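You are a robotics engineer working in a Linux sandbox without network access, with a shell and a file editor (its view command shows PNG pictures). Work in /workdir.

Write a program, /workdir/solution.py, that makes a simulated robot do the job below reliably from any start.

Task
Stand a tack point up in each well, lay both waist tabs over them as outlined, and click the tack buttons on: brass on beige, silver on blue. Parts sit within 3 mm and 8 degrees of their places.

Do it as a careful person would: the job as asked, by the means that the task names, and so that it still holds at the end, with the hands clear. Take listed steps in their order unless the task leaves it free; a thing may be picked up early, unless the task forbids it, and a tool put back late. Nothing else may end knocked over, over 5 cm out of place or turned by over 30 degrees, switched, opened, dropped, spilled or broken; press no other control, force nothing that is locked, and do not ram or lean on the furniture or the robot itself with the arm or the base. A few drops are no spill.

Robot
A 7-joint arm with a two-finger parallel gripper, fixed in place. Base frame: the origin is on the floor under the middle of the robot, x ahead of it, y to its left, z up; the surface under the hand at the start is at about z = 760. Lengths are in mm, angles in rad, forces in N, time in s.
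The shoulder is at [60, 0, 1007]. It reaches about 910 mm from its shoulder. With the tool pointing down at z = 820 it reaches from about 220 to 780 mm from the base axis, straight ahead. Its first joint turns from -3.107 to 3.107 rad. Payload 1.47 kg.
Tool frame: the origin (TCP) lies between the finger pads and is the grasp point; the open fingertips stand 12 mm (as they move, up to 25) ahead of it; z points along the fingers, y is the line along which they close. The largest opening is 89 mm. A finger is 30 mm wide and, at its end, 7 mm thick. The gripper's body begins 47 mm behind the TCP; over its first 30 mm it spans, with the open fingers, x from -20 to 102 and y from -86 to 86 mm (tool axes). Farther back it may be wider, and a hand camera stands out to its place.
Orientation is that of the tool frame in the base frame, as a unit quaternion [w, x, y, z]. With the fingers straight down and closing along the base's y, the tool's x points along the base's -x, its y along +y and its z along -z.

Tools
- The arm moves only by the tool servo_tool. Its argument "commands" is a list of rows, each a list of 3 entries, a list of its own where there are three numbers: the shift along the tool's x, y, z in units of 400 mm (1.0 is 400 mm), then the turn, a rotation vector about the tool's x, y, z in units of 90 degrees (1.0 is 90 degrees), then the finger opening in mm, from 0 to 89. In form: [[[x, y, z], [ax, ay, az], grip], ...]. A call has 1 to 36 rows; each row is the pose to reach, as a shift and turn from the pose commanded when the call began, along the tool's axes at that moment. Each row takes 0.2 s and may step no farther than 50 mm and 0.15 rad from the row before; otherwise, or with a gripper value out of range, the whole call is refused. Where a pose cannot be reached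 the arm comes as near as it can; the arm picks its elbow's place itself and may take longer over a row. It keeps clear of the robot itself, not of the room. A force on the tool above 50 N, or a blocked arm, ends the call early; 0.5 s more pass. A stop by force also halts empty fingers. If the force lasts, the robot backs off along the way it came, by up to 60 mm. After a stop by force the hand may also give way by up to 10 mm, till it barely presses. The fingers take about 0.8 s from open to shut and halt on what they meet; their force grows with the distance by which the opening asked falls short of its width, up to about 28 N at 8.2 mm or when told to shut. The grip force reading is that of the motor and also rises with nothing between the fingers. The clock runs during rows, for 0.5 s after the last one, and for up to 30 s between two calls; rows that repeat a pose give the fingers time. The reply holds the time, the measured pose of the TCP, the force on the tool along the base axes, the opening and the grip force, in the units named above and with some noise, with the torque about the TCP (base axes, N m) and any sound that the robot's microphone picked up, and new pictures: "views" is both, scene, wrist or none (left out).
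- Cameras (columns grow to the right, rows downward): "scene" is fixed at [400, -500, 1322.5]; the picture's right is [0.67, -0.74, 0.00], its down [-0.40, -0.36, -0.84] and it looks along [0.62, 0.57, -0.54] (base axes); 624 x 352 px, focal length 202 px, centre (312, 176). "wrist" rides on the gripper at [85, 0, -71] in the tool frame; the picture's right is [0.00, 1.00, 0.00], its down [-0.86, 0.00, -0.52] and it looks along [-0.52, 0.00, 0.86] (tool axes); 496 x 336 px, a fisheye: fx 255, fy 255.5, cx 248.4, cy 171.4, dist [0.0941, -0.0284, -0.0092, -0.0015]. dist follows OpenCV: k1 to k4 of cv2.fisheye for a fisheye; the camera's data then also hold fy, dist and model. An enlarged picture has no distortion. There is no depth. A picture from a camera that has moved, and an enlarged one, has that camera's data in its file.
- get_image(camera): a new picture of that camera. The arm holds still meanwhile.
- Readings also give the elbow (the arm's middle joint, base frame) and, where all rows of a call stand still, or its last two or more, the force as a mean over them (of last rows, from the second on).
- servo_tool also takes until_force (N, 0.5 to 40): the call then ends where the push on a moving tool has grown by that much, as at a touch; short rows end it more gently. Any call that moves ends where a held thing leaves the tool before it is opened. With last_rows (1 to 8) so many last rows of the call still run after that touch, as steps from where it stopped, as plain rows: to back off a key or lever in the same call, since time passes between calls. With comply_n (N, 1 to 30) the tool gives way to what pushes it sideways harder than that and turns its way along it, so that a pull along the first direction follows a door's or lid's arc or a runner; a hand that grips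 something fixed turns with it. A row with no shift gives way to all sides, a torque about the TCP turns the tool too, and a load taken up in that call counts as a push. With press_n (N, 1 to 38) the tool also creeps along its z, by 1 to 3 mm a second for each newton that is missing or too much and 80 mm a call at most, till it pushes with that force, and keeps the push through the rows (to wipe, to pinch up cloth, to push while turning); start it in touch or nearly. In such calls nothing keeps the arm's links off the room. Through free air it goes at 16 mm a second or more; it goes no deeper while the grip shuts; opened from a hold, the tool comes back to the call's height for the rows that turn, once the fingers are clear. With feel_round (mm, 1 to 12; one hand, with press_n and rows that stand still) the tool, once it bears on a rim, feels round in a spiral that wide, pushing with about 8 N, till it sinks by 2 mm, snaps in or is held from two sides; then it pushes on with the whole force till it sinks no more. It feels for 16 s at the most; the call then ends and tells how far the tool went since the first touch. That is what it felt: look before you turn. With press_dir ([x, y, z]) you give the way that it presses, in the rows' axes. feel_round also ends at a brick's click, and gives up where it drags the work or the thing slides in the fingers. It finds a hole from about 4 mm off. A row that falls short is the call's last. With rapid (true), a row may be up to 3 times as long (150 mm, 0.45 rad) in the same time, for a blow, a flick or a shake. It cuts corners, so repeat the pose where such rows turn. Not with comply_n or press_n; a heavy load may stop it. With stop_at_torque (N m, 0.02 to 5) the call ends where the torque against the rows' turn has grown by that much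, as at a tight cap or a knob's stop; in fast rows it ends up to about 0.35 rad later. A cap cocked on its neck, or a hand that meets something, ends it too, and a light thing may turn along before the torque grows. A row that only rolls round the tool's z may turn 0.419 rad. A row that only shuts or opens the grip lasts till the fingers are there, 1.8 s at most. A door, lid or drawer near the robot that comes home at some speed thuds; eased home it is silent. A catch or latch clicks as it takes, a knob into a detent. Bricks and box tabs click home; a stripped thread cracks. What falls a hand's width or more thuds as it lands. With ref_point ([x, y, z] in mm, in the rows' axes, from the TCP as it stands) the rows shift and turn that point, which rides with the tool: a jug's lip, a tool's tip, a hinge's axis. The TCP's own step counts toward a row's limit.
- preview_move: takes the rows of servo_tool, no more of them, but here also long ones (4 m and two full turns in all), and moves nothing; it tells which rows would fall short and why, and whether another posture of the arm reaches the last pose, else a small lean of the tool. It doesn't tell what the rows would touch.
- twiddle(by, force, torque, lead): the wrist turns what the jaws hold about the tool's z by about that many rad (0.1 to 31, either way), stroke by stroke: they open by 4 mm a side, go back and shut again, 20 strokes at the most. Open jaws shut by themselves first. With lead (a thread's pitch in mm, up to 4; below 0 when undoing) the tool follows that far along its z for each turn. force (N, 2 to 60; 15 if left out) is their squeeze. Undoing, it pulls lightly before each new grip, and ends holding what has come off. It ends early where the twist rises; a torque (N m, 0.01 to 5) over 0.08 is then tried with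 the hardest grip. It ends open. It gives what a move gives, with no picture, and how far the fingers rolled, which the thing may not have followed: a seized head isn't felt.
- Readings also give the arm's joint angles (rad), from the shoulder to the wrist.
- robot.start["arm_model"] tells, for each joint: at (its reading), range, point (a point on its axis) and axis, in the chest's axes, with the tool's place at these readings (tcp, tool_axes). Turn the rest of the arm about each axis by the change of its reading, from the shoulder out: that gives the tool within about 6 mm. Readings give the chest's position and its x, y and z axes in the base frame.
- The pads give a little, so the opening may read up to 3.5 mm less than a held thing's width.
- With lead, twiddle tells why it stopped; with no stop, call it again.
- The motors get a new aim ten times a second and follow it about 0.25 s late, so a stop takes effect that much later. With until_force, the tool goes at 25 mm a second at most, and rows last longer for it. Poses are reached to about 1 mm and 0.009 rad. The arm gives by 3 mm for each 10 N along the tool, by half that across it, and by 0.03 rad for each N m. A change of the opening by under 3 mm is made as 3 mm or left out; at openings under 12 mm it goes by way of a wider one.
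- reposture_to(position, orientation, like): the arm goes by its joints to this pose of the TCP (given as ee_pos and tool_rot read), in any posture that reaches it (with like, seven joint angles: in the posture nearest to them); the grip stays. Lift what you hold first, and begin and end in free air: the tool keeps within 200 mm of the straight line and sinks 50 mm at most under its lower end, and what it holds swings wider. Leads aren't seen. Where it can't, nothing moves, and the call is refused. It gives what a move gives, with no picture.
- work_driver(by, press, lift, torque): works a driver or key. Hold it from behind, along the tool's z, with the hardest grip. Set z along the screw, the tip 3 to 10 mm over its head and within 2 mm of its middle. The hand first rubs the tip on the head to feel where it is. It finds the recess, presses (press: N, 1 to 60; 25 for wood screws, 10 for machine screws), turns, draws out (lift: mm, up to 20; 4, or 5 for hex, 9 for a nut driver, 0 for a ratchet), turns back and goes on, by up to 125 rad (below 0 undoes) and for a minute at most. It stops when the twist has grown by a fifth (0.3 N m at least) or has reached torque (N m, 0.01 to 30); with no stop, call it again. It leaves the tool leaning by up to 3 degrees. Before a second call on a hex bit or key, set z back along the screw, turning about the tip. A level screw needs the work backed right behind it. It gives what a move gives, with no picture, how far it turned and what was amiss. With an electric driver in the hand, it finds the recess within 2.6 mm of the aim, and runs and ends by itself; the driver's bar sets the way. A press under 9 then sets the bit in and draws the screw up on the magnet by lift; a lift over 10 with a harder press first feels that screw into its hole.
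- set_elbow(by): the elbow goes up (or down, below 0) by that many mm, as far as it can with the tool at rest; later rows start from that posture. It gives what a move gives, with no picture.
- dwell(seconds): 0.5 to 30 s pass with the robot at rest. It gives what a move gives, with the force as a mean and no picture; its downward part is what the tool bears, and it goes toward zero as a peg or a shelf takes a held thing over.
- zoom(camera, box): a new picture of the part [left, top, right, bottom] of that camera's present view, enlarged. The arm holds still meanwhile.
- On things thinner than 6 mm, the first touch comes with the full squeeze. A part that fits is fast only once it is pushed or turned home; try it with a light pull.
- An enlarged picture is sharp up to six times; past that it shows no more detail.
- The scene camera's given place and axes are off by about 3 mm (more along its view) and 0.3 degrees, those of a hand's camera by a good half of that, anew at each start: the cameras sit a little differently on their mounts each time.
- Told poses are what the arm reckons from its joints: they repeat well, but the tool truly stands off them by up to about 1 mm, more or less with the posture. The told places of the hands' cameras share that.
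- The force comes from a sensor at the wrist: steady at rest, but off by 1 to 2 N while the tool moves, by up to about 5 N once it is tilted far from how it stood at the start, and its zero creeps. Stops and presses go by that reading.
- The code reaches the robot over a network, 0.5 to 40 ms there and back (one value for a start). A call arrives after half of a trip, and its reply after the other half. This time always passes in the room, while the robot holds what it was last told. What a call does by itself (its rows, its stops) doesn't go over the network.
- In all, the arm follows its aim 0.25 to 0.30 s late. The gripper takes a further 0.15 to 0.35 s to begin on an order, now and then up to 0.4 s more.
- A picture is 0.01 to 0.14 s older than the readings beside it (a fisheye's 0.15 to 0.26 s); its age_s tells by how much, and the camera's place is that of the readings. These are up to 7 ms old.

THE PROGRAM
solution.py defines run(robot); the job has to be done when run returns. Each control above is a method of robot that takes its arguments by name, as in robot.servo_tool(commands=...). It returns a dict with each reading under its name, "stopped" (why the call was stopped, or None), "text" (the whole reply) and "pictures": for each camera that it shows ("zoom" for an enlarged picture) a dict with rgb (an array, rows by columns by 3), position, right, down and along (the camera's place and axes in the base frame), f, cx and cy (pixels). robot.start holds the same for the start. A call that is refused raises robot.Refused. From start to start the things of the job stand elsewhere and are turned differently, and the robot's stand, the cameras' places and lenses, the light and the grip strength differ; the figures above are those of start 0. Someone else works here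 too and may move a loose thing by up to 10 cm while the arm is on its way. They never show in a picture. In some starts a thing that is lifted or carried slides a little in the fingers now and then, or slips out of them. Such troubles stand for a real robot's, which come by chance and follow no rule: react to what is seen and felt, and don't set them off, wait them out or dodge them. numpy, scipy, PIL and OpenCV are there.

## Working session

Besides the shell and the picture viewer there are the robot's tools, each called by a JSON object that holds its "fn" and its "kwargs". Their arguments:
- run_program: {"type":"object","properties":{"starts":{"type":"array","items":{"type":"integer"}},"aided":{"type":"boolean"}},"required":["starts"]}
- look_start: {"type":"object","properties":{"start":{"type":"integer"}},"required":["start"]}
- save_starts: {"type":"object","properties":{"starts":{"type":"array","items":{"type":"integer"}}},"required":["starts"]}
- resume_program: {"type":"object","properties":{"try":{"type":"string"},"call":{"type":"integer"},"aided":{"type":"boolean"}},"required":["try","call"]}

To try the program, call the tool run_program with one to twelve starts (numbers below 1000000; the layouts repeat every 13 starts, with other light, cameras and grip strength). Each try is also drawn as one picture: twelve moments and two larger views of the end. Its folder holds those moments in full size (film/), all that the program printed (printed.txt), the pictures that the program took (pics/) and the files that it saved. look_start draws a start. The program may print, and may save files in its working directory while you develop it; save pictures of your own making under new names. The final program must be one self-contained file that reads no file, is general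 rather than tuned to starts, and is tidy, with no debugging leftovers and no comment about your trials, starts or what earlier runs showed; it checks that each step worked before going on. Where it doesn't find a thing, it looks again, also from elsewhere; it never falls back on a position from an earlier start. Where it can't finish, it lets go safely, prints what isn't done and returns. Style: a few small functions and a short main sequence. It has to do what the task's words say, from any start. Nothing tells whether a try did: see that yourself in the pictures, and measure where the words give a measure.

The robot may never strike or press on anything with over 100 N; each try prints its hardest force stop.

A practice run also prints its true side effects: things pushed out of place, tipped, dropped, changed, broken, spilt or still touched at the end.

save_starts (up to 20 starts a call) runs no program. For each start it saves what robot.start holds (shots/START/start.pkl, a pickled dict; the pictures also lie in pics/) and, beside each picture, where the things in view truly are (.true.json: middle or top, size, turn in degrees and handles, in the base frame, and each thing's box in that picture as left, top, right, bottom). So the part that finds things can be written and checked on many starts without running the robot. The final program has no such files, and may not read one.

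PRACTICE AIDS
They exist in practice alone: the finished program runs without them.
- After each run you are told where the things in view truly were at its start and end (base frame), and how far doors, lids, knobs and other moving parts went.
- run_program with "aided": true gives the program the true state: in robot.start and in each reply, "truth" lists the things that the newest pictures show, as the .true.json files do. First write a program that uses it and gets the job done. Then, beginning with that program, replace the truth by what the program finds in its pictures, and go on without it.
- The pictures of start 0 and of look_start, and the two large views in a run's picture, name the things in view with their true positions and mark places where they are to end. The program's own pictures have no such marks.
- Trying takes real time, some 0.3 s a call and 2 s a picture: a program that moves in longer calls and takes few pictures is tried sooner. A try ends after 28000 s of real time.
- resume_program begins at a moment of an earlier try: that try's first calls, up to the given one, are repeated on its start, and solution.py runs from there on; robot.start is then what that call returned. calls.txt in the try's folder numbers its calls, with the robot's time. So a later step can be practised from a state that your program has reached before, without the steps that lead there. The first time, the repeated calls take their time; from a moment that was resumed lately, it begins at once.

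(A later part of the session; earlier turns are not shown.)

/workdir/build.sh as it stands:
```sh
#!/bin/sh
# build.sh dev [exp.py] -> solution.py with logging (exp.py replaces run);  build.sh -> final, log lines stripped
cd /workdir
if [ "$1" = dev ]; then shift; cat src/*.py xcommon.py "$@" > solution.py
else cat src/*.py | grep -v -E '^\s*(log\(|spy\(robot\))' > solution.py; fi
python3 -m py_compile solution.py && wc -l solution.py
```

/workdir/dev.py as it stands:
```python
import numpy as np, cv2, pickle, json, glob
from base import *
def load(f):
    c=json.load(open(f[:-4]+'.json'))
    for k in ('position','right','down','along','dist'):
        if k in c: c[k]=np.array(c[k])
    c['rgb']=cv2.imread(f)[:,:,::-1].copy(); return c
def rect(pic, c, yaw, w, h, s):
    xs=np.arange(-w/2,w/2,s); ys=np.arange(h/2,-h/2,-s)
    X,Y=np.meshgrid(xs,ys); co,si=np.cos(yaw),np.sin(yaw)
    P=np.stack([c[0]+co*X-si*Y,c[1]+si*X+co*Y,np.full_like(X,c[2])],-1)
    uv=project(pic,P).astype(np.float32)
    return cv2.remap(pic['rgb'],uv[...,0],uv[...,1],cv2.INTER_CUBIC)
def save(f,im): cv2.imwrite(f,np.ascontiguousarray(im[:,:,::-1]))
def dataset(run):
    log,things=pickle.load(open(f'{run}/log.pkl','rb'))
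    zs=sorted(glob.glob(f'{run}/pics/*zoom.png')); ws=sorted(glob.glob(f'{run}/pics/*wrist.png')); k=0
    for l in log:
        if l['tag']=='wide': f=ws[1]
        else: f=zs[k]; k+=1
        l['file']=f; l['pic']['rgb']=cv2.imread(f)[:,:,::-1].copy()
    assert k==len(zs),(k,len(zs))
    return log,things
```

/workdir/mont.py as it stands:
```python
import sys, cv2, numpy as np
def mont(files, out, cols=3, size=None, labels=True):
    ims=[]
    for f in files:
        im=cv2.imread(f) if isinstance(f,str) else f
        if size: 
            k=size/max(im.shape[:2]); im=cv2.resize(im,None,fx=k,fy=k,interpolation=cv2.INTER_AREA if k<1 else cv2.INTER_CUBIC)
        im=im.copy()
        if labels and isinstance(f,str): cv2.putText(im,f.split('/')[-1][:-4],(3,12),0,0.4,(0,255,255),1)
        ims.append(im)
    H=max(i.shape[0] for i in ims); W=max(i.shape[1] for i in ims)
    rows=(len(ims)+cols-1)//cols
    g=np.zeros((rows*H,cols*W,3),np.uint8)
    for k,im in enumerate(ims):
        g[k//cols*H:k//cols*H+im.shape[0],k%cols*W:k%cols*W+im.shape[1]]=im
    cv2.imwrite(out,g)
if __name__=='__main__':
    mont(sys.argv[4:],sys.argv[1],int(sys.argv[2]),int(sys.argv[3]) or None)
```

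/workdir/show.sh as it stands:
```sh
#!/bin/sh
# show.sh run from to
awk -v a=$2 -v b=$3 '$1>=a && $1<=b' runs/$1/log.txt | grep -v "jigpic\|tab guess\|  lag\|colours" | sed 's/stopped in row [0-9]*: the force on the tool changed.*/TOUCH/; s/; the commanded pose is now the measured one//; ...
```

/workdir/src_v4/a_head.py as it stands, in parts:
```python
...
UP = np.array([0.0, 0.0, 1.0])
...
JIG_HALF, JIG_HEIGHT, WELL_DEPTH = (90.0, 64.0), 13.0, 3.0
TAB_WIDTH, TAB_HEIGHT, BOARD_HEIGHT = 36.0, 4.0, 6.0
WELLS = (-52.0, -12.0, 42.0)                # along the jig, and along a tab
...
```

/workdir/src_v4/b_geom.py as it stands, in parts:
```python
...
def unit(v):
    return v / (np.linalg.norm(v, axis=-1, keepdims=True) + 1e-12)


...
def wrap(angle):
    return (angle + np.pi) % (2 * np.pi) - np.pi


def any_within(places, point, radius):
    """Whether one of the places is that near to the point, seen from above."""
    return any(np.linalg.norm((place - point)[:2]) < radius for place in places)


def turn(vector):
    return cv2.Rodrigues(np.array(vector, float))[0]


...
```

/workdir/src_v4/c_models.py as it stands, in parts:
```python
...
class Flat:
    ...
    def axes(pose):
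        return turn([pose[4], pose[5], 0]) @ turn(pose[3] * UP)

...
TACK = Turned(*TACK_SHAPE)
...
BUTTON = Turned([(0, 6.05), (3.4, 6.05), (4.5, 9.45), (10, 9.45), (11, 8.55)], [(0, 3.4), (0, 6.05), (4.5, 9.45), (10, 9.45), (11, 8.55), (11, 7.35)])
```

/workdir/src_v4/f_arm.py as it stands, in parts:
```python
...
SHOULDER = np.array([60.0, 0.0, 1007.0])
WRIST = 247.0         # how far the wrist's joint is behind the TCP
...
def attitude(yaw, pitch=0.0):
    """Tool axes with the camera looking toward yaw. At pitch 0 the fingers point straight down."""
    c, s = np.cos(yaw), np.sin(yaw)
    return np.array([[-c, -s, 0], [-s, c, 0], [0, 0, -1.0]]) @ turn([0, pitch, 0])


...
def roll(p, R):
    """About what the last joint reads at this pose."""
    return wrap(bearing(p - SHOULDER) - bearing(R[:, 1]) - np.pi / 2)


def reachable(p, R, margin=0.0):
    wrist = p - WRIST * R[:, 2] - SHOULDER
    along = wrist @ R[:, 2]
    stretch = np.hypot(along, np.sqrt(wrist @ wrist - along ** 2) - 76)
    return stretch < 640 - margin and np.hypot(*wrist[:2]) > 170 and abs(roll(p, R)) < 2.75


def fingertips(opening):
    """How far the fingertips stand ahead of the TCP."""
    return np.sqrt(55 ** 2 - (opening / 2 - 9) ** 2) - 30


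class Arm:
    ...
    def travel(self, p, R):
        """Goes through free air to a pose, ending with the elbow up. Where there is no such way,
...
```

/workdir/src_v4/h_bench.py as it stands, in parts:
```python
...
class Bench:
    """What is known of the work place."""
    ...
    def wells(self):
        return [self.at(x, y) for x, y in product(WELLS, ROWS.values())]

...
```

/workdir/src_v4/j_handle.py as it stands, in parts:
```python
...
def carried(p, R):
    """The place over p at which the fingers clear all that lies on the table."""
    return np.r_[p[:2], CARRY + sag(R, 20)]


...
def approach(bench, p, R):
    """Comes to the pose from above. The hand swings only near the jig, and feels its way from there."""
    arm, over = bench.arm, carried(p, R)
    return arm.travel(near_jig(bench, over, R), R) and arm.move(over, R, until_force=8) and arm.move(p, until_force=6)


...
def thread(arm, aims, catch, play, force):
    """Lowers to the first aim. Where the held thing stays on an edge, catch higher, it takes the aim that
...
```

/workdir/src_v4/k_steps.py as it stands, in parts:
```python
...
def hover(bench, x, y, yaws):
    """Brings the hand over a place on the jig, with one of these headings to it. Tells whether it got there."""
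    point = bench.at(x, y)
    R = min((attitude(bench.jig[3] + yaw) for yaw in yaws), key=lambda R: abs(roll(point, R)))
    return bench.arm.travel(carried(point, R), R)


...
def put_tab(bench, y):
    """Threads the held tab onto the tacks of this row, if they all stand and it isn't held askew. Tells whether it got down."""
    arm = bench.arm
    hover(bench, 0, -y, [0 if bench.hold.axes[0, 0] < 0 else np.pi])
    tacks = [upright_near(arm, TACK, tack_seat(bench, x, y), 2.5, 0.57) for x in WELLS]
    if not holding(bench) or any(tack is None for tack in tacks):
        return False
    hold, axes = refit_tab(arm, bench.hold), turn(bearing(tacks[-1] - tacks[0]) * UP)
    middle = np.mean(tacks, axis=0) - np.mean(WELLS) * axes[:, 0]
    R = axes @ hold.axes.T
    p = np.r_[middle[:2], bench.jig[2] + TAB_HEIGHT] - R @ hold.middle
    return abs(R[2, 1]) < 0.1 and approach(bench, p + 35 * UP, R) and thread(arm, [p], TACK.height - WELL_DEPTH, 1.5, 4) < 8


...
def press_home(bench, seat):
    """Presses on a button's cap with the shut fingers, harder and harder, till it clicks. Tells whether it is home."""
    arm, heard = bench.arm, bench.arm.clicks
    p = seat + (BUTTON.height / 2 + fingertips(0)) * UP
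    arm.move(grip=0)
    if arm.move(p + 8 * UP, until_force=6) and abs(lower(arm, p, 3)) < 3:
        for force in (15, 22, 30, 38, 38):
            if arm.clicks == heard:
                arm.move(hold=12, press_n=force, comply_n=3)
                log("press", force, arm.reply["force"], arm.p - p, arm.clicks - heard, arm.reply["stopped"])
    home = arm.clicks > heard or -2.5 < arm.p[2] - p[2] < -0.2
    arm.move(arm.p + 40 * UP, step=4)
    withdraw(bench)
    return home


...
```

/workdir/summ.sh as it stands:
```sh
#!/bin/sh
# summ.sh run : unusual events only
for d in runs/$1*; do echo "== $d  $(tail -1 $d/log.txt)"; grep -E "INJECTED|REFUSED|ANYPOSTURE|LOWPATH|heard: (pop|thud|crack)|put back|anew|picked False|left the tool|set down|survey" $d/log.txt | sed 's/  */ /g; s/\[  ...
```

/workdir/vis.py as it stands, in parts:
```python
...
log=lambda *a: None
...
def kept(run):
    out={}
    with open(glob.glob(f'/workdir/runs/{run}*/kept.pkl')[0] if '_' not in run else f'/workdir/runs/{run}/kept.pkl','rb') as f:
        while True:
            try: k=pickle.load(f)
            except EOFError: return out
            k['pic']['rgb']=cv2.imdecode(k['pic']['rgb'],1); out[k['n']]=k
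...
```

```bash
cd /workdir && ./show.sh 036_start86 575 665; echo; ./show.sh 036_start83 415 432
```

```text
 584 884 identify 0.40 0.84 silver button [443.69 366.66 771.57] 0.74 [0.26 0.14] 
 585 884 grasp 0.69 0.16 w 18.90 pitch 0.00 rel 0.00 left 0.00 roll -0.79 [-11. 0. 23.15]
 591 900 near 0.84 [0.39 0.38 0. ] 
 593 905 lower [-0.08 0.06 -0.27] 
 594 907 shut 18.40 [-0.1, -0.4, 0.3]
 596 910 picked True 18.40
 599 914 jig 0.65 0.60 [0.24 0.04] 0.06
 600 914 covered 0.68 #76
 601 914 upright 8 -inf 0.91 [0.06 0.55 0. ] #77
 602 914 upright 11 -inf 0.75 [0.75 -0.06 0. ] #78
 602 914 in hand [-10.96 0.11 22.92] [-10.46 0.68 22.92] [-10.96 0.69 23.41]
 603 915 put back [444. 378.1 794.9]
 610 934 lower [0.4 0.4 0.2] TOUCH
 616 942 jig 0.80 0.62 [0.43 0.38] 0.08
 617 942 upright 11 -inf 0.13 [-4.9 2.27 0. ] #80
 629 958 identify 0.20 0.25 silver button [369. 654.54 778.54] 88.63 [-0.43 -0.33] 
 629 958 identify 0.27 0.23 tack [345.3 677.65 767.69] 89.79 [0.07 0.01] 
 629 958 try silver button 0.82 [548.83 562.81]
 639 979 identify 0.43 0.75 silver button [548.86 562.98 765.74] 0.74 [0.26 0.12] 
 640 979 grasp 2.01 1.62 w 18.90 pitch 10.00 rel 10.00 left 0.00 roll -0.72 [-0.3 -0. 23.12]
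 643 986 spot [278.62 507.57 760. ] 50.80
 649 995 near 0.84 [0.24 -0.11 0. ] 
 651 1000 lower [-0.1 0.15 -0.05] 
 652 1002 shut 18.40 [-0.1, 0.1, 0.0]
 654 1005 picked True 18.40
 659 1017 lower [-0.12 0.54 0.53] TOUCH
 659 1017 set down [-0.12 0.54 0.53] roll -0.41 18.40 

 419 627 tabs blue (0.55 [246.29 570.64] [-0.51 -0.29])
 423 634 REFUSED reposture_to no way there; nothing moved [1.2 -0.25 0.05 2.93 -0.03 -0.57 0.03] [200. 429. 973.] [358. 497. 983.] [-0.363, 0.793, 0.4
 430 643 tab 0.94 [248.66 569.72 775.84] [45.31 2.42 2.43] 
```

```bash
cd /workdir && awk '$2>908 && $2<925' runs/036_start86/calls.txt; sed -n '/^ 602/,/^ 611/p' runs/036_start86/log.txt | cut -c1-250; python3 - <<'E'
from vis import *
K=kept('036_start86')
for n in (76,77,78,79,80):
    k=K[n]; print(n,k['call'],k['p'],roll(k['p'],k['R']),k['data'][-1] if k['data'] else '')
E
grep -n "put back" runs/03[456]*/log.txt | cut -c1-100
```

```text
595 908.4 s servo_tool
596 910.0 s servo_tool
597 912.2 s reposture_to
598 913.8 s dwell
599 913.8 s zoom
600 913.9 s zoom
601 914.0 s zoom
602 914.0 s zoom
603 915.4 s servo_tool
604 916.9 s servo_tool
605 918.1 s servo_tool
606 920.7 s reposture_to
607 922.2 s dwell
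 602  914 upright 11 -inf 0.75 [ 0.75 -0.06  0.  ]  #78
 602  914 in hand [-10.96   0.11  22.92] [-10.46   0.68  22.92] [-10.96   0.69  23.41]
 603  915 put back [444.  378.1 794.9]
 610  934   lower [0.4 0.4 0.2] stopped in row 18: the force on the tool changed by as much 
 616  942 jig 0.80 0.62 [0.43 0.38] 0.08
 616  942 jigpic #79
 617  942 upright 11 -inf 0.13 [-4.9   2.27  0.  ]  #80
 629  958 identify 0.20 0.25 silver button [369.   654.54 778.54] 88.63 [-0.43 -0.33] 
 629  958 identify 0.27 0.23 tack [345.3  677.65 767.69] 89.79 [0.07 0.01] 
 629  958 try silver button 0.82 [548.83 562.81]
 639  979 identify 0.43 0.75 silver button [548.86 562.98 765.74] 0.74 [0.26 0.12] 
 640  979 grasp 2.01 1.62 w 18.90 pitch 10.00 rel 10.00 left 0.00 roll -0.72 [-0.3  -0.   23.12]
 643  986 spot [278.62 507.57 760.  ] 50.80
 649  995 near 0.84 [ 0.24 -0.11  0.  ] 
 651 1000   lower [-0.1   0.15 -0.05] 
 652 1002 shut 18.40 [-0.1, 0.1, 0.0]
 654 1005 picked True 18.40
 659 1017   lower [-0.12  0.54  0.53] stopped in row 18: the force on the tool changed by as much 
 659 1017 set down [-0.12  0.54  0.53] roll -0.41 18.40 
 673 1035 identify 0.49 0.84 silver button [279.   508.03 765.48] 0.88 [0.21 0.11] 
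 674 1035 grasp 0.23 0.00 w 18.90 pitch 0.00 rel 0.00 left 0.00 roll 1.51 [ 0.    0.   23.15]
 680 1049 near 0.88 [0.26 0.19 0.  ] 
 682 1054   lower [-0.05  0.27 -0.09] 
 683 1056 shut 18.40 [0.0, -0.2, 0.0]
 685 1059 picked True 18.40
 688 1063 jig 0.65 0.58 [-0.28 -0.17] -0.01
 688 1063 jigpic #81
 689 1063 covered 0.67 #82
 690 1063 upright 8 -inf 0.92 [-0.34  0.32  0.  ]  #83
 690 1063 colours [-0.44 -0.34] [1.17 0.48]
 691 1063 upright 11 -inf 0.74 [-0.36 -0.91  0.  ]  #84
 691 1063 in hand [ 0.19  0.23 23.06] [-0.71  0.63 23.06] [ 0.19  0.62 22.08]
 693 1069   lower [0.28 0.63 1.5 ] stopped in row 18: the force on the tool changed by as much 
 699 1077 jig 0.79 0.63 [ 0.03 -0.02] -0.01
 699 1077 jigpic #85
 700 1077 upright 11 -inf 0.85 [-0.14  0.75  0.  ]  #86
 703 1084   lower [-0.19  0.46  1.3 ] stopped in row 11: the force on the tool changed by as much 
 704 1088 press 15 [-1.7, -3.1, 14.7] [-0.09  0.86  0.2 ] 0 None
 705 1091    heard: snap
 705 1091 press 22 [-1.4, -2.9, 21.8] [-0.09  0.16 -0.7 ] 1 None
 708 1096 ===== silver button 2
 711 1098 jig 0.76 0.61 [-0.29 -0.45] -0.01
 711 1098 jigpic #87
 712 1098 upright 11 -inf 0.12 [-4.19  2.29  0.  ]  #88
 712 1098 try silver button 0.80 [659.69 462.5 ]
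 724 1117 identify 0.47 0.84 silver button [659.64 463.57 765.88] 1.36 [0.37 0.19] 
 725 1117 grasp 4.71 2.28 w 18.90 pitch 50.00 rel 50.00 left 0.00 roll 0.31 [-12.34   0.    22.52]
 728 1124 spot [278.65 507.56 760.  ] 50.33
 734 1141 near 0.91 [-0.26 -0.37  0.  ] 
 736 1146   lower [ 0.38  0.29 -0.02] 
 737 1148 shut 18.40 [-0.3, -0.7, 1.4]
 739 1152 picked True 18.40
 744 1168   lower [0.89 0.15 0.49] stopped in row 17: the force on the tool changed by as much 
 744 1168 set down [0.89 0.15 0.49] roll 2.22 18.40 
 757 1188 identify 0.50 0.87 silver button [280.44 507.58 765.69] 1.56 [0.16 0.08] 
 758 1188 grasp 0.22 0.00 w 18.90 pitch 0.00 rel 0.00 left 0.00 roll 1.51 [ 0.    0.   23.15]
 764 1201 near 0.85 [-0.1  -0.05  0.  ] 
 766 1206   lower [ 0.56 -0.32  0.34] 
 767 1208 shut 18.40 [-0.4, -0.2, 0.0]
 769 1211 picked True 18.40
 772 1215 jig 0.70 0.59 [-0.36 -0.27] 0.00
 772 1215 jigpic #89
 773 1215 upright 8 -inf 0.92 [-0.81 -0.63  0.  ]  #90
 773 1215 colours [-0.43 -0.34] [1.14 0.49]
 774 1215 upright 11 -inf 0.77 [-0.6 -1.6  0. ]  #91
 774 1215 in hand [-0.57 -0.03 23.49] [-2.12  0.7  23.49] [-0.57  0.69 21.82]
 776 1222   lower [0.66 0.33 0.16] stopped in row 16: the force on the tool changed by as much 
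 782 1229 jig 0.74 0.58 [-0.15 -0.16] -0.02
 782 1229 jigpic #92
 783 1229 upright 11 -inf 0.89 [0.28 0.05 0.  ]  #93
 786 1236   lower [0.79 0.32 1.1 ] stopped in row 10: the force on the tool changed by as much 
 787 1239 press 15 [-2.1, -2.6, 14.7] [0.69 0.82 0.1 ] 0 None
 788 1242    heard: snap
 788 1242 press 22 [-1.9, -2.0, 21.9] [ 0.29  0.52 -0.2 ] 1 None
 791 1248 ===== silver button 3
 794 1250 jig 0.70 0.51 [-0.33 -0.22] 0.01
 794 1250 jigpic #94
 795 1250 upright 11 -inf 0.16 [ 0.94 -3.3   0.  ]  #95
 795 1250 try silver button 0.44 [579.92 661.36]
 807 1266 identify 0.23 0.20 tack [582.8  667.82 778.64] 124.23 [0.69 0.24] 
 807 1266 identify 0.23 0.25 silver button [582.58 654.4  789.47] 4.38 [0.12 0.03] 
 807 1266 try silver button 0.40 [480.3  813.58]
 817 1284 identify 0.29 0.36 silver button [479.3 809.5 770. ] 164.25 [0.44 0.24] 
 817 1284 identify 0.29 0.36 silver button [479.3 809.5 770. ] 164.25 [0.44 0.24] 
 817 1284 try silver button 0.36 [455.71 350.8 ]
 827 1306 identify 0.39 0.57 silver button [444.3  363.35 767.24] 28.79 [0.29 0.16] 
 827 1306 identify 0.40 0.85 silver button [444.32 366.73 771.49] 0.81 [0.25 0.14] 
 828 1306 grasp 0.63 0.16 w 18.90 pitch 0.00 rel 0.00 left 0.00 roll -0.79 [-11.     0.    23.15]
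 834 1323 near 0.83 [0.33 0.34 0.  ] 
 836 1328   lower [-0.55  0.74  0.12] 
 837 1330 shut 18.40 [-0.4, -0.3, 0.1]
 839 1334 picked True 18.40
 842 1338 jig 0.66 0.51 [-0.77 -0.3 ] -0.01
 842 1338 jigpic #96
 843 1338 upright 8 -inf 0.88 [-1.5  -0.81  0.  ]  #97
 843 1338 colours [-0.38 -0.34] [1.17 0.54]
 844 1338 upright 11 -inf 0.75 [0.52 0.22 0.  ]  #98
 844 1338 in hand [-11.7    0.65  23.28] [-11.18   0.86  23.28] [-11.7    0.86  23.8 ]
 846 1345   lower [0.88 0.61 1.17] 
 852 1352 jig 0.69 0.54 [-0.32 -0.1 ] -0.04
 852 1352 jigpic #99
 853 1352 upright 11 -inf 0.88 [-1.44 -0.49  0.  ]  #100
 856 1360   lower [ 0.51 -0.28  1.1 ] stopped in row 12: the force on the tool changed by as much 
 857 1363 press 15 [-1.3, -2.3, 14.4] [1.31 0.62 0.2 ] 0 None
 858 1366 press 22 [-1.4, -2.6, 21.8] [ 1.31  0.32 -0.3 ] 0 None
 859 1369    heard: snap
 859 1369 press 30 [-1.4, -2.4, 29.3] [ 1.31  0.42 -0.6 ] 1 None
 862 1375 ===== the last check of brass button 1
 865 1377 jig 0.87 0.65 [-0.2   0.02] -0.09
 865 1377 jigpic #101
 866 1377 upright 11 -inf 0.87 [-0.02 -0.53  0.  ]  #102
 866 1377 ===== the last check of brass button 2
 869 1380 jig 0.92 0.65 [-0.31 -0.13] 0.03
 869 1380 jigpic #103
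 870 1380 upright 11 -inf 0.86 [-0.15 -0.23  0.  ]  #104
 870 1380 ===== the last check of brass button 3
 873 1382 jig 0.90 0.60 [ 0.24 -0.26] 0.02
 873 1382 jigpic #105
 874 1382 upright 11 -inf 0.88 [-0.14 -0.42  0.  ]  #106
 874 1382 ===== the last check of silver button 1
 877 1386 jig 0.72 0.58 [ 0.4  -0.05] 0.04
 877 1386 jigpic #107
 878 1386 upright 11 -inf 0.87 [ 0.49 -0.7   0.  ]  #108
 878 1386 ===== the last check of silver button 2
 881 1389 jig 0.73 0.47 [-1.57 -1.84] -0.05
 881 1389 jigpic #109
 882 1389 upright 11 -inf 0.88 [ 0.07 -0.44  0.  ]  #110
 882 1389 ===== the last check of silver button 3
 885 1392 jig 0.72 0.54 [ 0.33 -0.58] 0.07
 885 1392 jigpic #111
 886 1392 upright 11 -inf 0.88 [-0.12 -0.83  0.  ]  #112
 887 1393 end
76 600 [362.2 649.4 855.5] 0.35827213982949413 
77 601 [362.2 649.4 855.5] 0.35827213982949413 [362.15 650.14 781.45]
78 602 [362.2 649.4 855.5] 0.35827213982949413 [354.5  641.55 832.59]
79 616 [362.  650.5 854.9] 0.3628775506525992 [374.19 589.19 773.45   5.49   0.     0.  ]
80 617 [362.  650.5 854.9] 0.3628775506525992 [362.49 650.5  783.45]
runs/036_start86/log.txt:257: 603  915 put back [444.  378.1 794.9]
```

```bash
cd /workdir && awk '$1>=690 && $1<=694' runs/036_start86/calls.txt; cat > solution.py <<'E'
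def run(robot):
    print(robot.start["text"], robot.start["stopped"])
E
```

```text
690 1062.8 s zoom
691 1062.8 s zoom
692 1065.3 s servo_tool
693 1069.4 s servo_tool
694 1071.4 s servo_tool
```

{"fn": "resume_program", "kwargs": {"try": "036_start86", "call": 603}}

```text
start 86: the program ran to its end; ended at 915 s after 0 calls; force stops 0; side effects: tab button3 is still touched; picture: runs/037_start86/film.png
truly, at the start (base frame, mm): button jig middle [374.0, 589.0, 766.0], turned -46.0 degrees; beige waist tab middle [220.0, 641.0, 774.0], turned 51.0 degrees; copper tack middle [562.0, 489.0, 773.0], turned 153.0 degrees; copper tack middle [317.0, 468.0, 767.0], turned 72.0 degrees; copper tack middle [594.0, 397.0, 767.0], turned -23.0 degrees; blue waist tab middle [163.0, 686.0, 774.0], turned 51.0 degrees; copper tack middle [235.0, 562.0, 767.0], turned -75.0 degrees; copper tack middle [511.0, 339.0, 767.0], turned 166.0 degrees; copper tack middle [462.0, 498.0, 773.0], turned -161.0 degrees; brass tack button middle [345.0, 440.0, 765.0], turned -10.0 degrees; brass tack button middle [261.0, 523.0, 765.0], turned 42.0 degrees; brass tack button middle [631.0, 436.0, 765.0], turned -168.0 degrees; silver tack button middle [443.0, 367.0, 771.0], turned 169.0 degrees; silver tack button middle [659.0, 464.0, 765.0], turned 135.0 degrees; silver tack button middle [548.0, 563.0, 765.0], turned 84.0 degrees; green button board middle [485.0, 436.0, 763.0], turned -45.0 degrees
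truly, at the end (base frame, mm): button jig middle [374.0, 589.0, 766.0], turned -46.0 degrees; beige waist tab middle [350.0, 563.0, 775.0], turned -46.0 degrees; copper tack middle [427.0, 584.0, 777.0], turned -13.0 degrees; blue waist tab middle [399.0, 614.0, 775.0], turned -46.0 degrees; copper tack middle [362.0, 651.0, 777.0], turned 90.0 degrees; copper tack middle [390.0, 622.0, 777.0], turned 133.0 degrees; brass tack button middle [313.0, 602.0, 783.0], turned -100.0 degrees; brass tack button middle [378.0, 535.0, 783.0], turned 66.0 degrees; silver tack button middle [358.0, 644.0, 815.0], turned 123.0 degrees; silver tack button middle [548.0, 563.0, 765.0], turned 84.0 degrees; denim patch middle [421.0, 728.0, 763.0], its own corners [[368.0, 714.0, 761.0], [432.0, 685.0, 761.0], [471.0, 743.0, 761.0], [409.0, 771.0, 761.0]], 100% lying open; twill facing strip middle [527.0, 706.0, 763.0], its own corners [[428.0, 665.0, 761.0], [467.0, 622.0, 761.0], [621.0, 751.0, 766.0], [584.0, 793.0, 761.0]], 100% lying open; tab rest middle [189.0, 660.0, 766.0], turned -39.0 degrees; twill pocket piece middle [353.0, 843.0, 761.0], its own corners [[255.0, 838.0, 761.0], [348.0, 752.0, 761.0], [446.0, 846.0, 761.0], [354.0, 932.0, 761.0]], 100% lying open; empty bobbin middle [479.0, 811.0, 770.0], turned -45.0 degrees; bobbin dish middle [495.0, 806.0, 769.0], turned -45.0 degrees
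t: 915.4
ee_pos: [365.4, 652.2, 839.0]
tool_rot: [0.0, 0.926, 0.379, 0.001]
force: [-0.1, -0.1, 0.0]
torque: [0.0, -0.01, 0.03]
opening: 18.4
finger_force: 27.9
joint angles: [1.115, 1.264, 0.091, 0.415, -0.089, 1.463, 0.375]
elbow: [185.9, 266.9, 1045.9]
out of reach, approached as far as the arm can: row 1 (row 1: the arm is stretched; short by 20.0 mm and 0.0 rad)
joints allow a turn about the tool's z of: [2.793, -3.491]
chest position: [0.1, 0.1, 1006.9]
chest axes: [[1.0, 0.0, 0.0], [0.0, 1.0, 0.0], [0.0, 0.0, 1.0]] None
```

```bash
cd /workdir && ./build.sh dev >/dev/null; cat > t_reach.py <<'E'
from vis import *
import os
def stretch(p,R):
    w=p-WRIST*R[:,2]-SHOULDER; a=w@R[:,2]; return np.hypot(a,np.sqrt(w@w-a*a)-76)
rows=[]
for run in sorted(os.listdir('runs')):
    if not os.path.exists(f'runs/{run}/log.txt') or int(run[:3])<11: continue
    js=[]
    for l in open(f'runs/{run}/log.txt'):
        try:
            if ' cal [' in l: js.append(np.array(l.split('[')[3].split(']')[0].split(),float)[:4])
            if ' jig anew' in l:
                j=np.array(l.split('[')[1].split(']')[0].split(),float)[:4]
                if js and np.linalg.norm(j[:2]-js[-1][:2])>5: js.append(j)
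        except Exception: pass
    if not js: continue
    s=int(run.split('start')[1]); o=[]
    for j in js:
        b=Bench(None); b.jig=np.r_[j,0,0]
        o.append('(%.0f %.0f %.0f°) far %.0f near %.0f'%(j[0],j[1],np.degrees(wrap(j[3])),max(stretch(np.r_[w[:2],855],attitude(0)) for w in b.wells()),min(np.hypot(*(w-SHOULDER)[:2]) for w in b.wells())))
    rows.append((s%13,s,' -> '.join(o)))
seen=set()
for l,s,o in sorted(rows):
    if (l,'->' in o and s) in seen: continue
    seen.add((l,'->' in o and s)); print(l,s,o)
print(stretch(np.array([365.4,652.2,839]),attitude(0)), stretch(np.array([780,0,820.]),attitude(0)))
E
python3 t_reach.py; python3 - <<'E'
import json,glob
for s in range(0,40):
    f=glob.glob(f'/workdir/shots/{s}/pics/*scene*.true.json')
    if f and s<14:
        T=json.load(open(f[0])); T=T if isinstance(T,list) else T.get('things',T)
        print(s,[(t['centre'],t.get('yaw')) for t in T if 'jig' in t['name']])
E
```

```text
0 0 (364 531 -45°) far 592 near 569
1 27 (346 490 -47°) far 549 near 524
2 28 (336 563 -40°) far 605 near 585
3 29 (408 404 -50°) far 510 near 494
3 29 (408 404 -50°) far 510 near 494 -> (386 384 -48°) far 480 near 466
4 43 (192 546 -45°) far 550 near 511
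4 56 (192 546 -45°) far 551 near 511 -> (212 524 -45°) far 534 near 496
5 31 (440 439 -45°) far 553 near 546
5 70 (437 439 -45°) far 551 near 543 -> (411 456 -45°) far 550 near 538
6 32 (440 437 -43°) far 549 near 545
7 33 (347 495 -54°) far 558 near 525
7 72 (347 493 -55°) far 556 near 523 -> (330 470 -55°) far 528 near 494
8 47 (374 589 -45°) far 648 near 624
9 35 (297 508 -45°) far 544 near 515
10 49 (405 430 -47°) far 527 near 514
11 37 (198 472 -3°) far 469 near 449
12 38 (259 466 131°) far 489 near 454
12 38 (259 466 131°) far 489 near 454 -> (245 463 131°) far 482 near 445
12 64 (258 465 131°) far 488 near 453 -> (373 355 136°) far 445 near 439
648.9886769325775 646.7889918667447
0 [([365.0, 531.0, 766.0], -45.0)]
1 [([345.0, 491.0, 766.0], -47.0)]
2 [([337.0, 563.0, 766.0], -40.0)]
3 [([407.0, 403.0, 766.0], -50.0)]
4 [([191.0, 545.0, 766.0], -45.0)]
5 [([439.0, 439.0, 766.0], -45.0)]
6 [([441.0, 437.0, 766.0], -43.0)]
7 [([346.0, 495.0, 766.0], -54.0)]
8 [([374.0, 590.0, 766.0], -46.0)]
9 [([297.0, 510.0, 766.0], -45.0)]
10 [([405.0, 431.0, 766.0], -47.0)]
11 [([198.0, 473.0, 766.0], -3.0)]
12 [([259.0, 464.0, 766.0], 131.0)]
```

```bash
cd /workdir && python3 - <<'E'
p='src/f_arm.py'; s=open(p).read()
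s=s.replace('''def fingertips(opening):''','''def leaned(p, R):
    """The attitude R, with the fingers leaning outward by the few degrees that it takes to reach p."""
    leans = [turn(angle * unit(np.cross(p - SHOULDER, UP))) @ R for angle in np.linspace(0, 0.12, 13)]
    return next((lean for lean in leans if reachable(p, lean)), leans[-1])


def fingertips(opening):''')
open(p,'w').write(s)
p='src/k_steps.py'; s=open(p).read()
s=s.replace('''    return bench.arm.travel(carried(point, R), R)
''','''    return bench.arm.travel(carried(point, R), leaned(carried(point, R), R))
''')
s=s.replace('''    p = seat + (BUTTON.height / 2 + fingertips(0)) * UP
''','''    p = seat + BUTTON.height / 2 * UP - fingertips(0) * arm.aim[1][:, 2]
''')
s=s.replace('''    middle = np.mean(tacks, axis=0) - np.mean(WELLS) * axes[:, 0]
    R = axes @ hold.axes.T
    p = np.r_[middle[:2], bench.jig[2] + TAB_HEIGHT] - R @ hold.middle
    return abs(R[2, 1]) < 0.1 and approach(bench, p + 35 * UP, R) and thread(arm, [p], TACK.height - WELL_DEPTH, 1.5, 4) < 8
''','''    middle = np.r_[(np.mean(tacks, axis=0) - np.mean(WELLS) * axes[:, 0])[:2], bench.jig[2] + TAB_HEIGHT]
    level = axes @ hold.axes.T
    R = leaned(carried(middle - level @ hold.middle, level), level)
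    p = middle - R @ hold.middle
    return abs(level[2, 1]) < 0.1 and approach(bench, p + 35 * UP, R) and thread(arm, [p], TACK.height - WELL_DEPTH, 1.5, 4) < 8
''')
open(p,'w').write(s)
E
cat > exp18.py <<'E'

def leaned(p, R):
    leans = [turn(angle * unit(np.cross(p - SHOULDER, UP))) @ R for angle in np.linspace(0, 0.12, 13)]
    k = next((i for i, lean in enumerate(leans) if reachable(p, lean, 25)), 12)
    log('LEAN', k)
    return leans[k]
E
python3 - <<'E'
from vis import *
p=np.array([362,650,855.]); R=attitude(-0.8+np.pi/2*-1)
for yaw in (np.pi/2,-np.pi/2):
    R=attitude(-0.8+yaw); L=leaned(p,R); print(roll(p,R),L[:,2],reachable(p,L))
E
./build.sh dev exp18.py
```

```text
-2.7765340429166088 [ 0.05  0.11 -0.99] False
0.36505861067318435 [ 0.02  0.04 -1.  ] True
1368 solution.py
```

```bash
cd /workdir && python3 - <<'E'
p='src/f_arm.py'; s=open(p).read()
old=s[s.index('def reachable'):s.index('def fingertips')]
new='''def spare_reach(p, R):
    """How much farther the arm could stretch at this pose."""
    wrist = p - WRIST * R[:, 2] - SHOULDER
    along = wrist @ R[:, 2]
    return 640 - np.hypot(along, np.sqrt(wrist @ wrist - along ** 2) - 76)


def reachable(p, R, margin=0.0):
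    return spare_reach(p, R) > margin and not any_within([SHOULDER], p - WRIST * R[:, 2], 170) and abs(roll(p, R)) < 2.75


def leaned(p, R):
    """The attitude R, with the fingers leaning outward by the few degrees that it may take to reach p."""
    leans = [turn(angle * unit(np.cross(p - SHOULDER, UP))) @ R for angle in np.linspace(0, 0.12, 13)]
    return next((lean for lean in leans if spare_reach(p, lean) > 0), leans[-1])


'''
open(p,'w').write(s.replace(old,new))
E
sed -i 's/reachable(p, lean, 25)/spare_reach(p, lean) > 25/' exp18.py; ./build.sh dev exp18.py
```

```text
1372 solution.py
```

{"fn": "run_program", "kwargs": {"starts": [8], "aided": true}}

```text
start 8: the program ran to its end; ended at 2110 s after 1260 calls; force stops 0; side effects: none; picture: runs/038_start8/film.png
truly, at the start (base frame, mm): button jig middle [374.0, 590.0, 766.0], turned -46.0 degrees; beige waist tab middle [219.0, 641.0, 774.0], turned 51.0 degrees; copper tack middle [562.0, 489.0, 773.0], turned 153.0 degrees; copper tack middle [317.0, 469.0, 767.0], turned 72.0 degrees; copper tack middle [594.0, 397.0, 767.0], turned -23.0 degrees; blue waist tab middle [163.0, 686.0, 774.0], turned 51.0 degrees; copper tack middle [235.0, 562.0, 767.0], turned -75.0 degrees; copper tack middle [511.0, 339.0, 767.0], turned 166.0 degrees; copper tack middle [461.0, 498.0, 773.0], turned -161.0 degrees; brass tack button middle [345.0, 441.0, 765.0], turned -10.0 degrees; brass tack button middle [261.0, 524.0, 765.0], turned 42.0 degrees; brass tack button middle [631.0, 436.0, 765.0], turned -168.0 degrees; silver tack button middle [443.0, 367.0, 771.0], turned 169.0 degrees; silver tack button middle [548.0, 563.0, 765.0], turned 84.0 degrees; green button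 board middle [485.0, 436.0, 763.0], turned -45.0 degrees; pencil middle [615.0, 545.0, 764.0], turned -51.0 degrees
truly, at the end (base frame, mm): button jig middle [374.0, 590.0, 766.0], turned -46.0 degrees; beige waist tab middle [350.0, 563.0, 775.0], turned -46.0 degrees; blue waist tab middle [398.0, 611.0, 775.0], turned -46.0 degrees; brass tack button middle [313.0, 603.0, 783.0], turned -88.0 degrees; brass tack button middle [341.0, 574.0, 783.0], turned -45.0 degrees; brass tack button middle [378.0, 535.0, 783.0], turned 77.0 degrees; silver tack button middle [427.0, 583.0, 783.0], turned 119.0 degrees; silver tack button middle [361.0, 650.0, 783.0], turned -41.0 degrees; silver tack button middle [389.0, 622.0, 783.0], turned 1.0 degrees; denim patch middle [421.0, 729.0, 763.0], its own corners [[368.0, 714.0, 761.0], [432.0, 685.0, 761.0], [471.0, 743.0, 761.0], [409.0, 771.0, 761.0]], 100% lying open; twill facing strip middle [527.0, 706.0, 763.0], its own corners [[428.0, 665.0, 761.0], [466.0, 623.0, 761.0], [621.0, 751.0, 766.0], [583.0, 793.0, 761.0]], 100% lying open; green button board middle [485.0, 436.0, 763.0], turned -45.0 degrees; pencil middle [615.0, 545.0, 764.0], turned -51.0 degrees; empty bobbin middle [478.0, 811.0, 770.0], turned -45.0 degrees; black bobbin middle [514.0, 801.0, 770.0], turned -45.0 degrees; bobbin dish middle [495.0, 806.0, 769.0], turned -45.0 degrees
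truly, parts that move: sliders drawer slides from 0 (shut) to 110 (open) mm: 0 at the start, 0 to 0 on the way, 0 at the end; thimbles drawer slides from 0 (shut) to 110 (open) mm: 0 at the start, 0 to 0 on the way, 0 at the end; spares drawer slides from 0 (shut) to 110 (open) mm: 0 at the start, 0 to 0 on the way, 0 at the end
```

```bash
cd /workdir; ./summ.sh 038; grep -E "=====|LEAN|lower|press|put back|heard" runs/038_start8/log.txt | sed 's/stopped in row [0-9]*: the force on the tool changed.*/TOUCH/; s/  */ /g; s/\[ /[/g' | cut -c1-90 | awk '$3=="LEAN"{printf "L%s ",$4; next} {print}' | sed -n '1,400p' | grep -v "lower \[[^]]*\] *$" | head -150
```

```text
== runs/038_start8  1255 2110 end
   put:  680 734 896 1029
   picked:  88 194
   survey:  69 1002 1185
   slip:  193
   LOWPATH:  788 797
   REFUSED:  785 786 786 787 787
   ANYPOSTURE:  788
   set:  648 792
 24 43 ===== tack 1 of the beige row
L0  118 174 lower [0.24 -0.3 1.43] TOUCH
L0  125 182 ===== tack 2 of the beige row
L0  159 235 lower [-0.06 -0.32 0.24] TOUCH
L0  166 242 ===== tack 3 of the beige row
L0  223 348 lower [-0.1 0.48 -0.14] TOUCH
L0  230 356 ===== tack 1 of the blue row
L12  263 412 lower [-0.17 -0.36 0.74] TOUCH
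L12  270 419 ===== tack 2 of the blue row
L8  303 475 lower [-0.22 -0.16 1.34] TOUCH
L8  310 483 ===== tack 3 of the blue row
L2  353 548 lower [-0.24 0.52 1.94] TOUCH
L2  360 556 ===== the beige tab
L6 L0  409 636 lower [0.46 0.14 1.73] TOUCH
 416 641 ===== the blue tab
L0 L10  455 708 lower [0.09 -0. 2.79] TOUCH
 462 713 ===== brass button 1
L0  507 779 lower [0.42 0.5 1.22] TOUCH
 508 782 heard: snap
 508 782 press 15 [-0.2, -2.2, 14.0] [0.52 1.2 -0.38] 1 None
 511 788 ===== brass button 2
L0  555 851 lower [0.53 0.54 1.52] TOUCH
 556 855 press 15 [-1.0, -2.9, 15.7] [0.53 1.44 0.42] 0 None
 557 858 press 22 [-1.2, -3.7, 22.9] [0.23 1.34 0.02] 0 None
 558 861 heard: snap
 558 861 press 30 [-1.3, -3.1, 29.8] [0.33 0.84 -0.78] 1 None
 561 867 ===== brass button 3
L0  596 927 lower [0.34 1.03 1.37] TOUCH
L0  606 942 lower [0.44 0.35 1.42] TOUCH
 607 945 press 15 [-1.1, -2.6, 15.4] [0.94 0.95 0.42] 0 None
 608 948 press 22 [-1.2, -2.3, 21.6] [0.94 0.45 0.12] 0 None
 609 951 heard: snap
 609 951 press 30 [0.4, -1.0, 29.1] [0.94 0.65 -0.68] 1 None
 612 956 ===== silver button 1
 648 1016 lower [-0.29 0.07 0.49] TOUCH
L12  680 1060 put back [275.6 506.8 788.3]
 687 1075 lower [0.5 -0.1 0.1] TOUCH
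L12  734 1150 put back [441.5 377.6 794.5]
 741 1168 lower [-0.2 -0.5 -0.2] TOUCH
 792 1273 lower [0.38 -0.1 0.65] TOUCH
L12  825 1327 lower [0.45 0.25 1.81] TOUCH
L12  835 1341 lower [0.4 -0.17 1.79] TOUCH
 836 1344 press 15 [-2.4, -4.7, 15.3] [0.2 0.23 -0.01] 0 None
 837 1348 press 22 [-2.4, -4.4, 20.9] [0.1 0.13 -0.21] 0 None
 838 1351 press 30 [-2.5, -4.5, 29.4] [0.1 0.63 -0.31] 0 None
 839 1354 press 38 [-1.3, -4.3, 37.4] [0.2 0.73 -0.41] 0 None
 840 1357 press 38 [-1.2, -5.0, 38.3] [0.2 0.73 -0.41] 0 None
 841 1360 heard: snap
 843 1363 ===== silver button 2
L8  896 1456 put back [440.5 376.2 794.2]
 903 1474 lower [-0.2 -0.1 0.2] TOUCH
L8 1029 1716 put back [439.7 376. 794.4]
1036 1734 lower [0.3 0.1 0.1] TOUCH
L8 1084 1812 lower [-0.12 0.57 1.4 ] TOUCH
L8 1094 1827 lower [0.12 0.33 1.6 ] TOUCH
1095 1830 press 15 [-2.3, -3.7, 14.6] [0.02 1.33 0.3 ] 0 None
1096 1833 press 22 [-2.2, -4.1, 22.2] [0.12 1.23 -0.2 ] 0 None
1097 1836 heard: snap
1097 1836 press 30 [-1.9, -2.7, 29.4] [0.52 1.53 -0.3 ] 1 None
1100 1842 ===== silver button 3
L2 1224 2076 lower [0.94 0.08 1.42] TOUCH
1225 2079 press 15 [-1.7, -3.5, 14.8] [0.94 0.78 0.32] 0 None
1226 2082 press 22 [-1.0, -2.6, 22.1] [0.64 0.48 -0.48] 0 None
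1227 2086 heard: snap
1227 2086 press 30 [-1.8, -3.3, 30.5] [0.94 0.88 -0.78] 1 None
1230 2091 ===== the last check of brass button 1
L0 1234 2094 ===== the last check of brass button 2
L0 1238 2096 ===== the last check of brass button 3
L0 1242 2099 ===== the last check of silver button 1
L12 1246 2102 ===== the last check of silver button 2
L8 1250 2106 ===== the last check of silver button 3
L2 
```

```bash
cd /workdir && for r in "78 90" "183 196" "672 681" "728 735" "770 800" "890 897" "1022 1030"; do ./show.sh 038_start8 $r; echo; done
```

```text
 79 107 identify 0.86 0.30 tack [233.07 560.75 767.88] 0.49 [1.48 0.75] T:copper [1.9 1.3 -0.9] tilt 0
 80 107 grasp 0.11 0.00 w 4.00 pitch 0.00 rel 0.00 left 0.00 roll -0.84 [11. 0. 23.1]
 86 119 near 0.04 [-2.41 -1.25 0. ] T:none
 88 122 picked False 17.60

 183 263 grasp 0.50 0.40 w 4.00 pitch 0.00 rel 0.00 left 0.00 roll -1.79 [-11. 0. 23.1]
 189 283 near 0.89 [0.38 -0.23 0. ] T:copper [1. 0.5 -0.1] tilt 0
 191 288 lower [0.23 0.44 -0.25] 
 192 289 shut 4.00 [0.1, -0.2, 0.2]
 193 291 stopped servo_tool stopped in row 5: the held thing left the tool [0.2, -0.4, 0.1]
 194 293 picked False 0.00

 672 1053 shut 18.00 [0.1, -0.1, 0.5]
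 674 1056 picked True 18.00
 674 1056 LEAN 12
 677 1060 jig 0.68 0.58 [0.4 0.28] 0.02
 678 1060 covered 0.66 #76
 679 1060 upright 8 -inf 0.90 [-0.02 0.29 0. ] T:copper [1.5 1.3 -3.6] tilt 0 #77
 680 1060 upright 11 -inf 0.56 [-0.96 -0.35 0. ] T:silver [0.7 0.3 0. ] tilt 7 #78
 680 1060 put back [275.6 506.8 788.3]

 728 1146 picked True 18.40
 728 1146 LEAN 12
 731 1150 jig 0.68 0.57 [0.19 -0.32] 0.01
 732 1150 covered 0.67 #82
 733 1150 upright 8 -inf 0.89 [-0.28 -0.29 0. ] T:copper [1. 1. -3.6] tilt 0 #83
 734 1150 upright 11 -inf 0.54 [-0.34 0.05 0. ] T:silver [0.8 0.6 0.3] tilt 6 #84
 734 1150 put back [441.5 377.6 794.5]

 770 1217 identify 0.47 0.83 silver button [657.13 463.59 764.87] 1.28 [0.42 0.27] T:silver [1.9 0.4 0.1] tilt 0
 771 1217 grasp 5.12 2.28 w 18.90 pitch 50.00 rel 50.00 left 0.00 roll 0.31 [-12.34 0. 22.52]
 774 1224 spot [235.19 551.1 760. ] 48.88
 780 1241 near 0.91 [0.24 -0.12 0. ] T:silver [1.6 0.5 -0.3] tilt 0
 782 1246 lower [-0.51 0.51 -0.09] 
 783 1248 shut 18.40 [0.0, 0.0, 0.7]
 785 1252 picked True 18.40
 785 1252 REFUSED reposture_to no way there; nothing moved [1.7 0.44 -0.91 2.02 -0.96 0.15 1.54] [480. 486. 940.] [244. 547. 940.] [-0.416, 0.157, 0.8
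 786 1254 REFUSED reposture_to no way there; nothing moved [1.67 0.21 -0.8 1.95 -0.83 0.4 1.26] [480. 487. 1040.] [244. 547. 940.] [-0.416, 0.157, 0.8
 786 1254 REFUSED reposture_to no way there; nothing moved [1.67 0.21 -0.8 1.95 -0.83 0.4 1.26] [480. 487. 1040.] [244. 547. 940.] [-0.416, 0.157, 0.8
 787 1255 REFUSED reposture_to no way there; nothing moved [1.67 0.21 -0.8 1.95 -0.83 0.4 1.26] [480. 486. 1040.] [242. 544. 940.] [-0.397, 0.31, 0.85
 787 1255 REFUSED reposture_to no way there; nothing moved [1.67 0.21 -0.8 1.95 -0.83 0.4 1.26] [480. 486. 1040.] [242. 544. 940.] [-0.397, 0.31, 0.85
 788 1255 ANYPOSTURE [-0.16 1.33 1.57 1.91 -0.65 0.89 -0.99]
 788 1255 LOWPATH 633 1011 911 [1.67 0.21 -0.8 1.95 -0.83 0.4 1.26] [-0.16 1.33 1.57 1.91 -0.65 0.89 -0.99]
 792 1273 lower [0.38 -0.1 0.65] TOUCH
 792 1273 set down [0.38 -0.1 0.65] roll -1.20 18.40 T:silver [-0.2 0.9 0.5] tilt 1
 797 1281 LOWPATH 727 911 974 [-0.16 1.33 1.57 1.91 -0.64 0.88 -0.99] [1.26 0.7 0.01 0.96 -0.01 1.44 0.01]

 891 1453 picked True 18.40
 891 1453 LEAN 8
 894 1456 jig 0.72 0.61 [-0.07 -0.13] 0.01
 895 1456 upright 8 -inf 0.91 [-0.54 -0.61 0. ] T:copper [1.1 0.5 -3.6] tilt 0 #96
 896 1456 upright 11 -inf 0.57 [-0.26 -0.3 0. ] T:silver [1.1 -0. -0.2] tilt 4 #97
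 896 1456 put back [440.5 376.2 794.2]

1022 1710 shut 18.40 [-0.1, -0.2, 1.5]
1024 1713 picked True 18.40
1024 1713 LEAN 8
1027 1716 jig 0.72 0.60 [-0.07 -0.2 ] 0.00
1028 1716 upright 8 -inf 0.91 [-0.38 -0.69 0. ] T:copper [1.1 0.5 -3.6] tilt 0 #101
1029 1716 upright 11 -inf 0.58 [-0.12 -0.7 0. ] T:silver [1.4 0.1 -0.2] tilt 4 #102
1029 1716 put back [439.7 376. 794.4]
```

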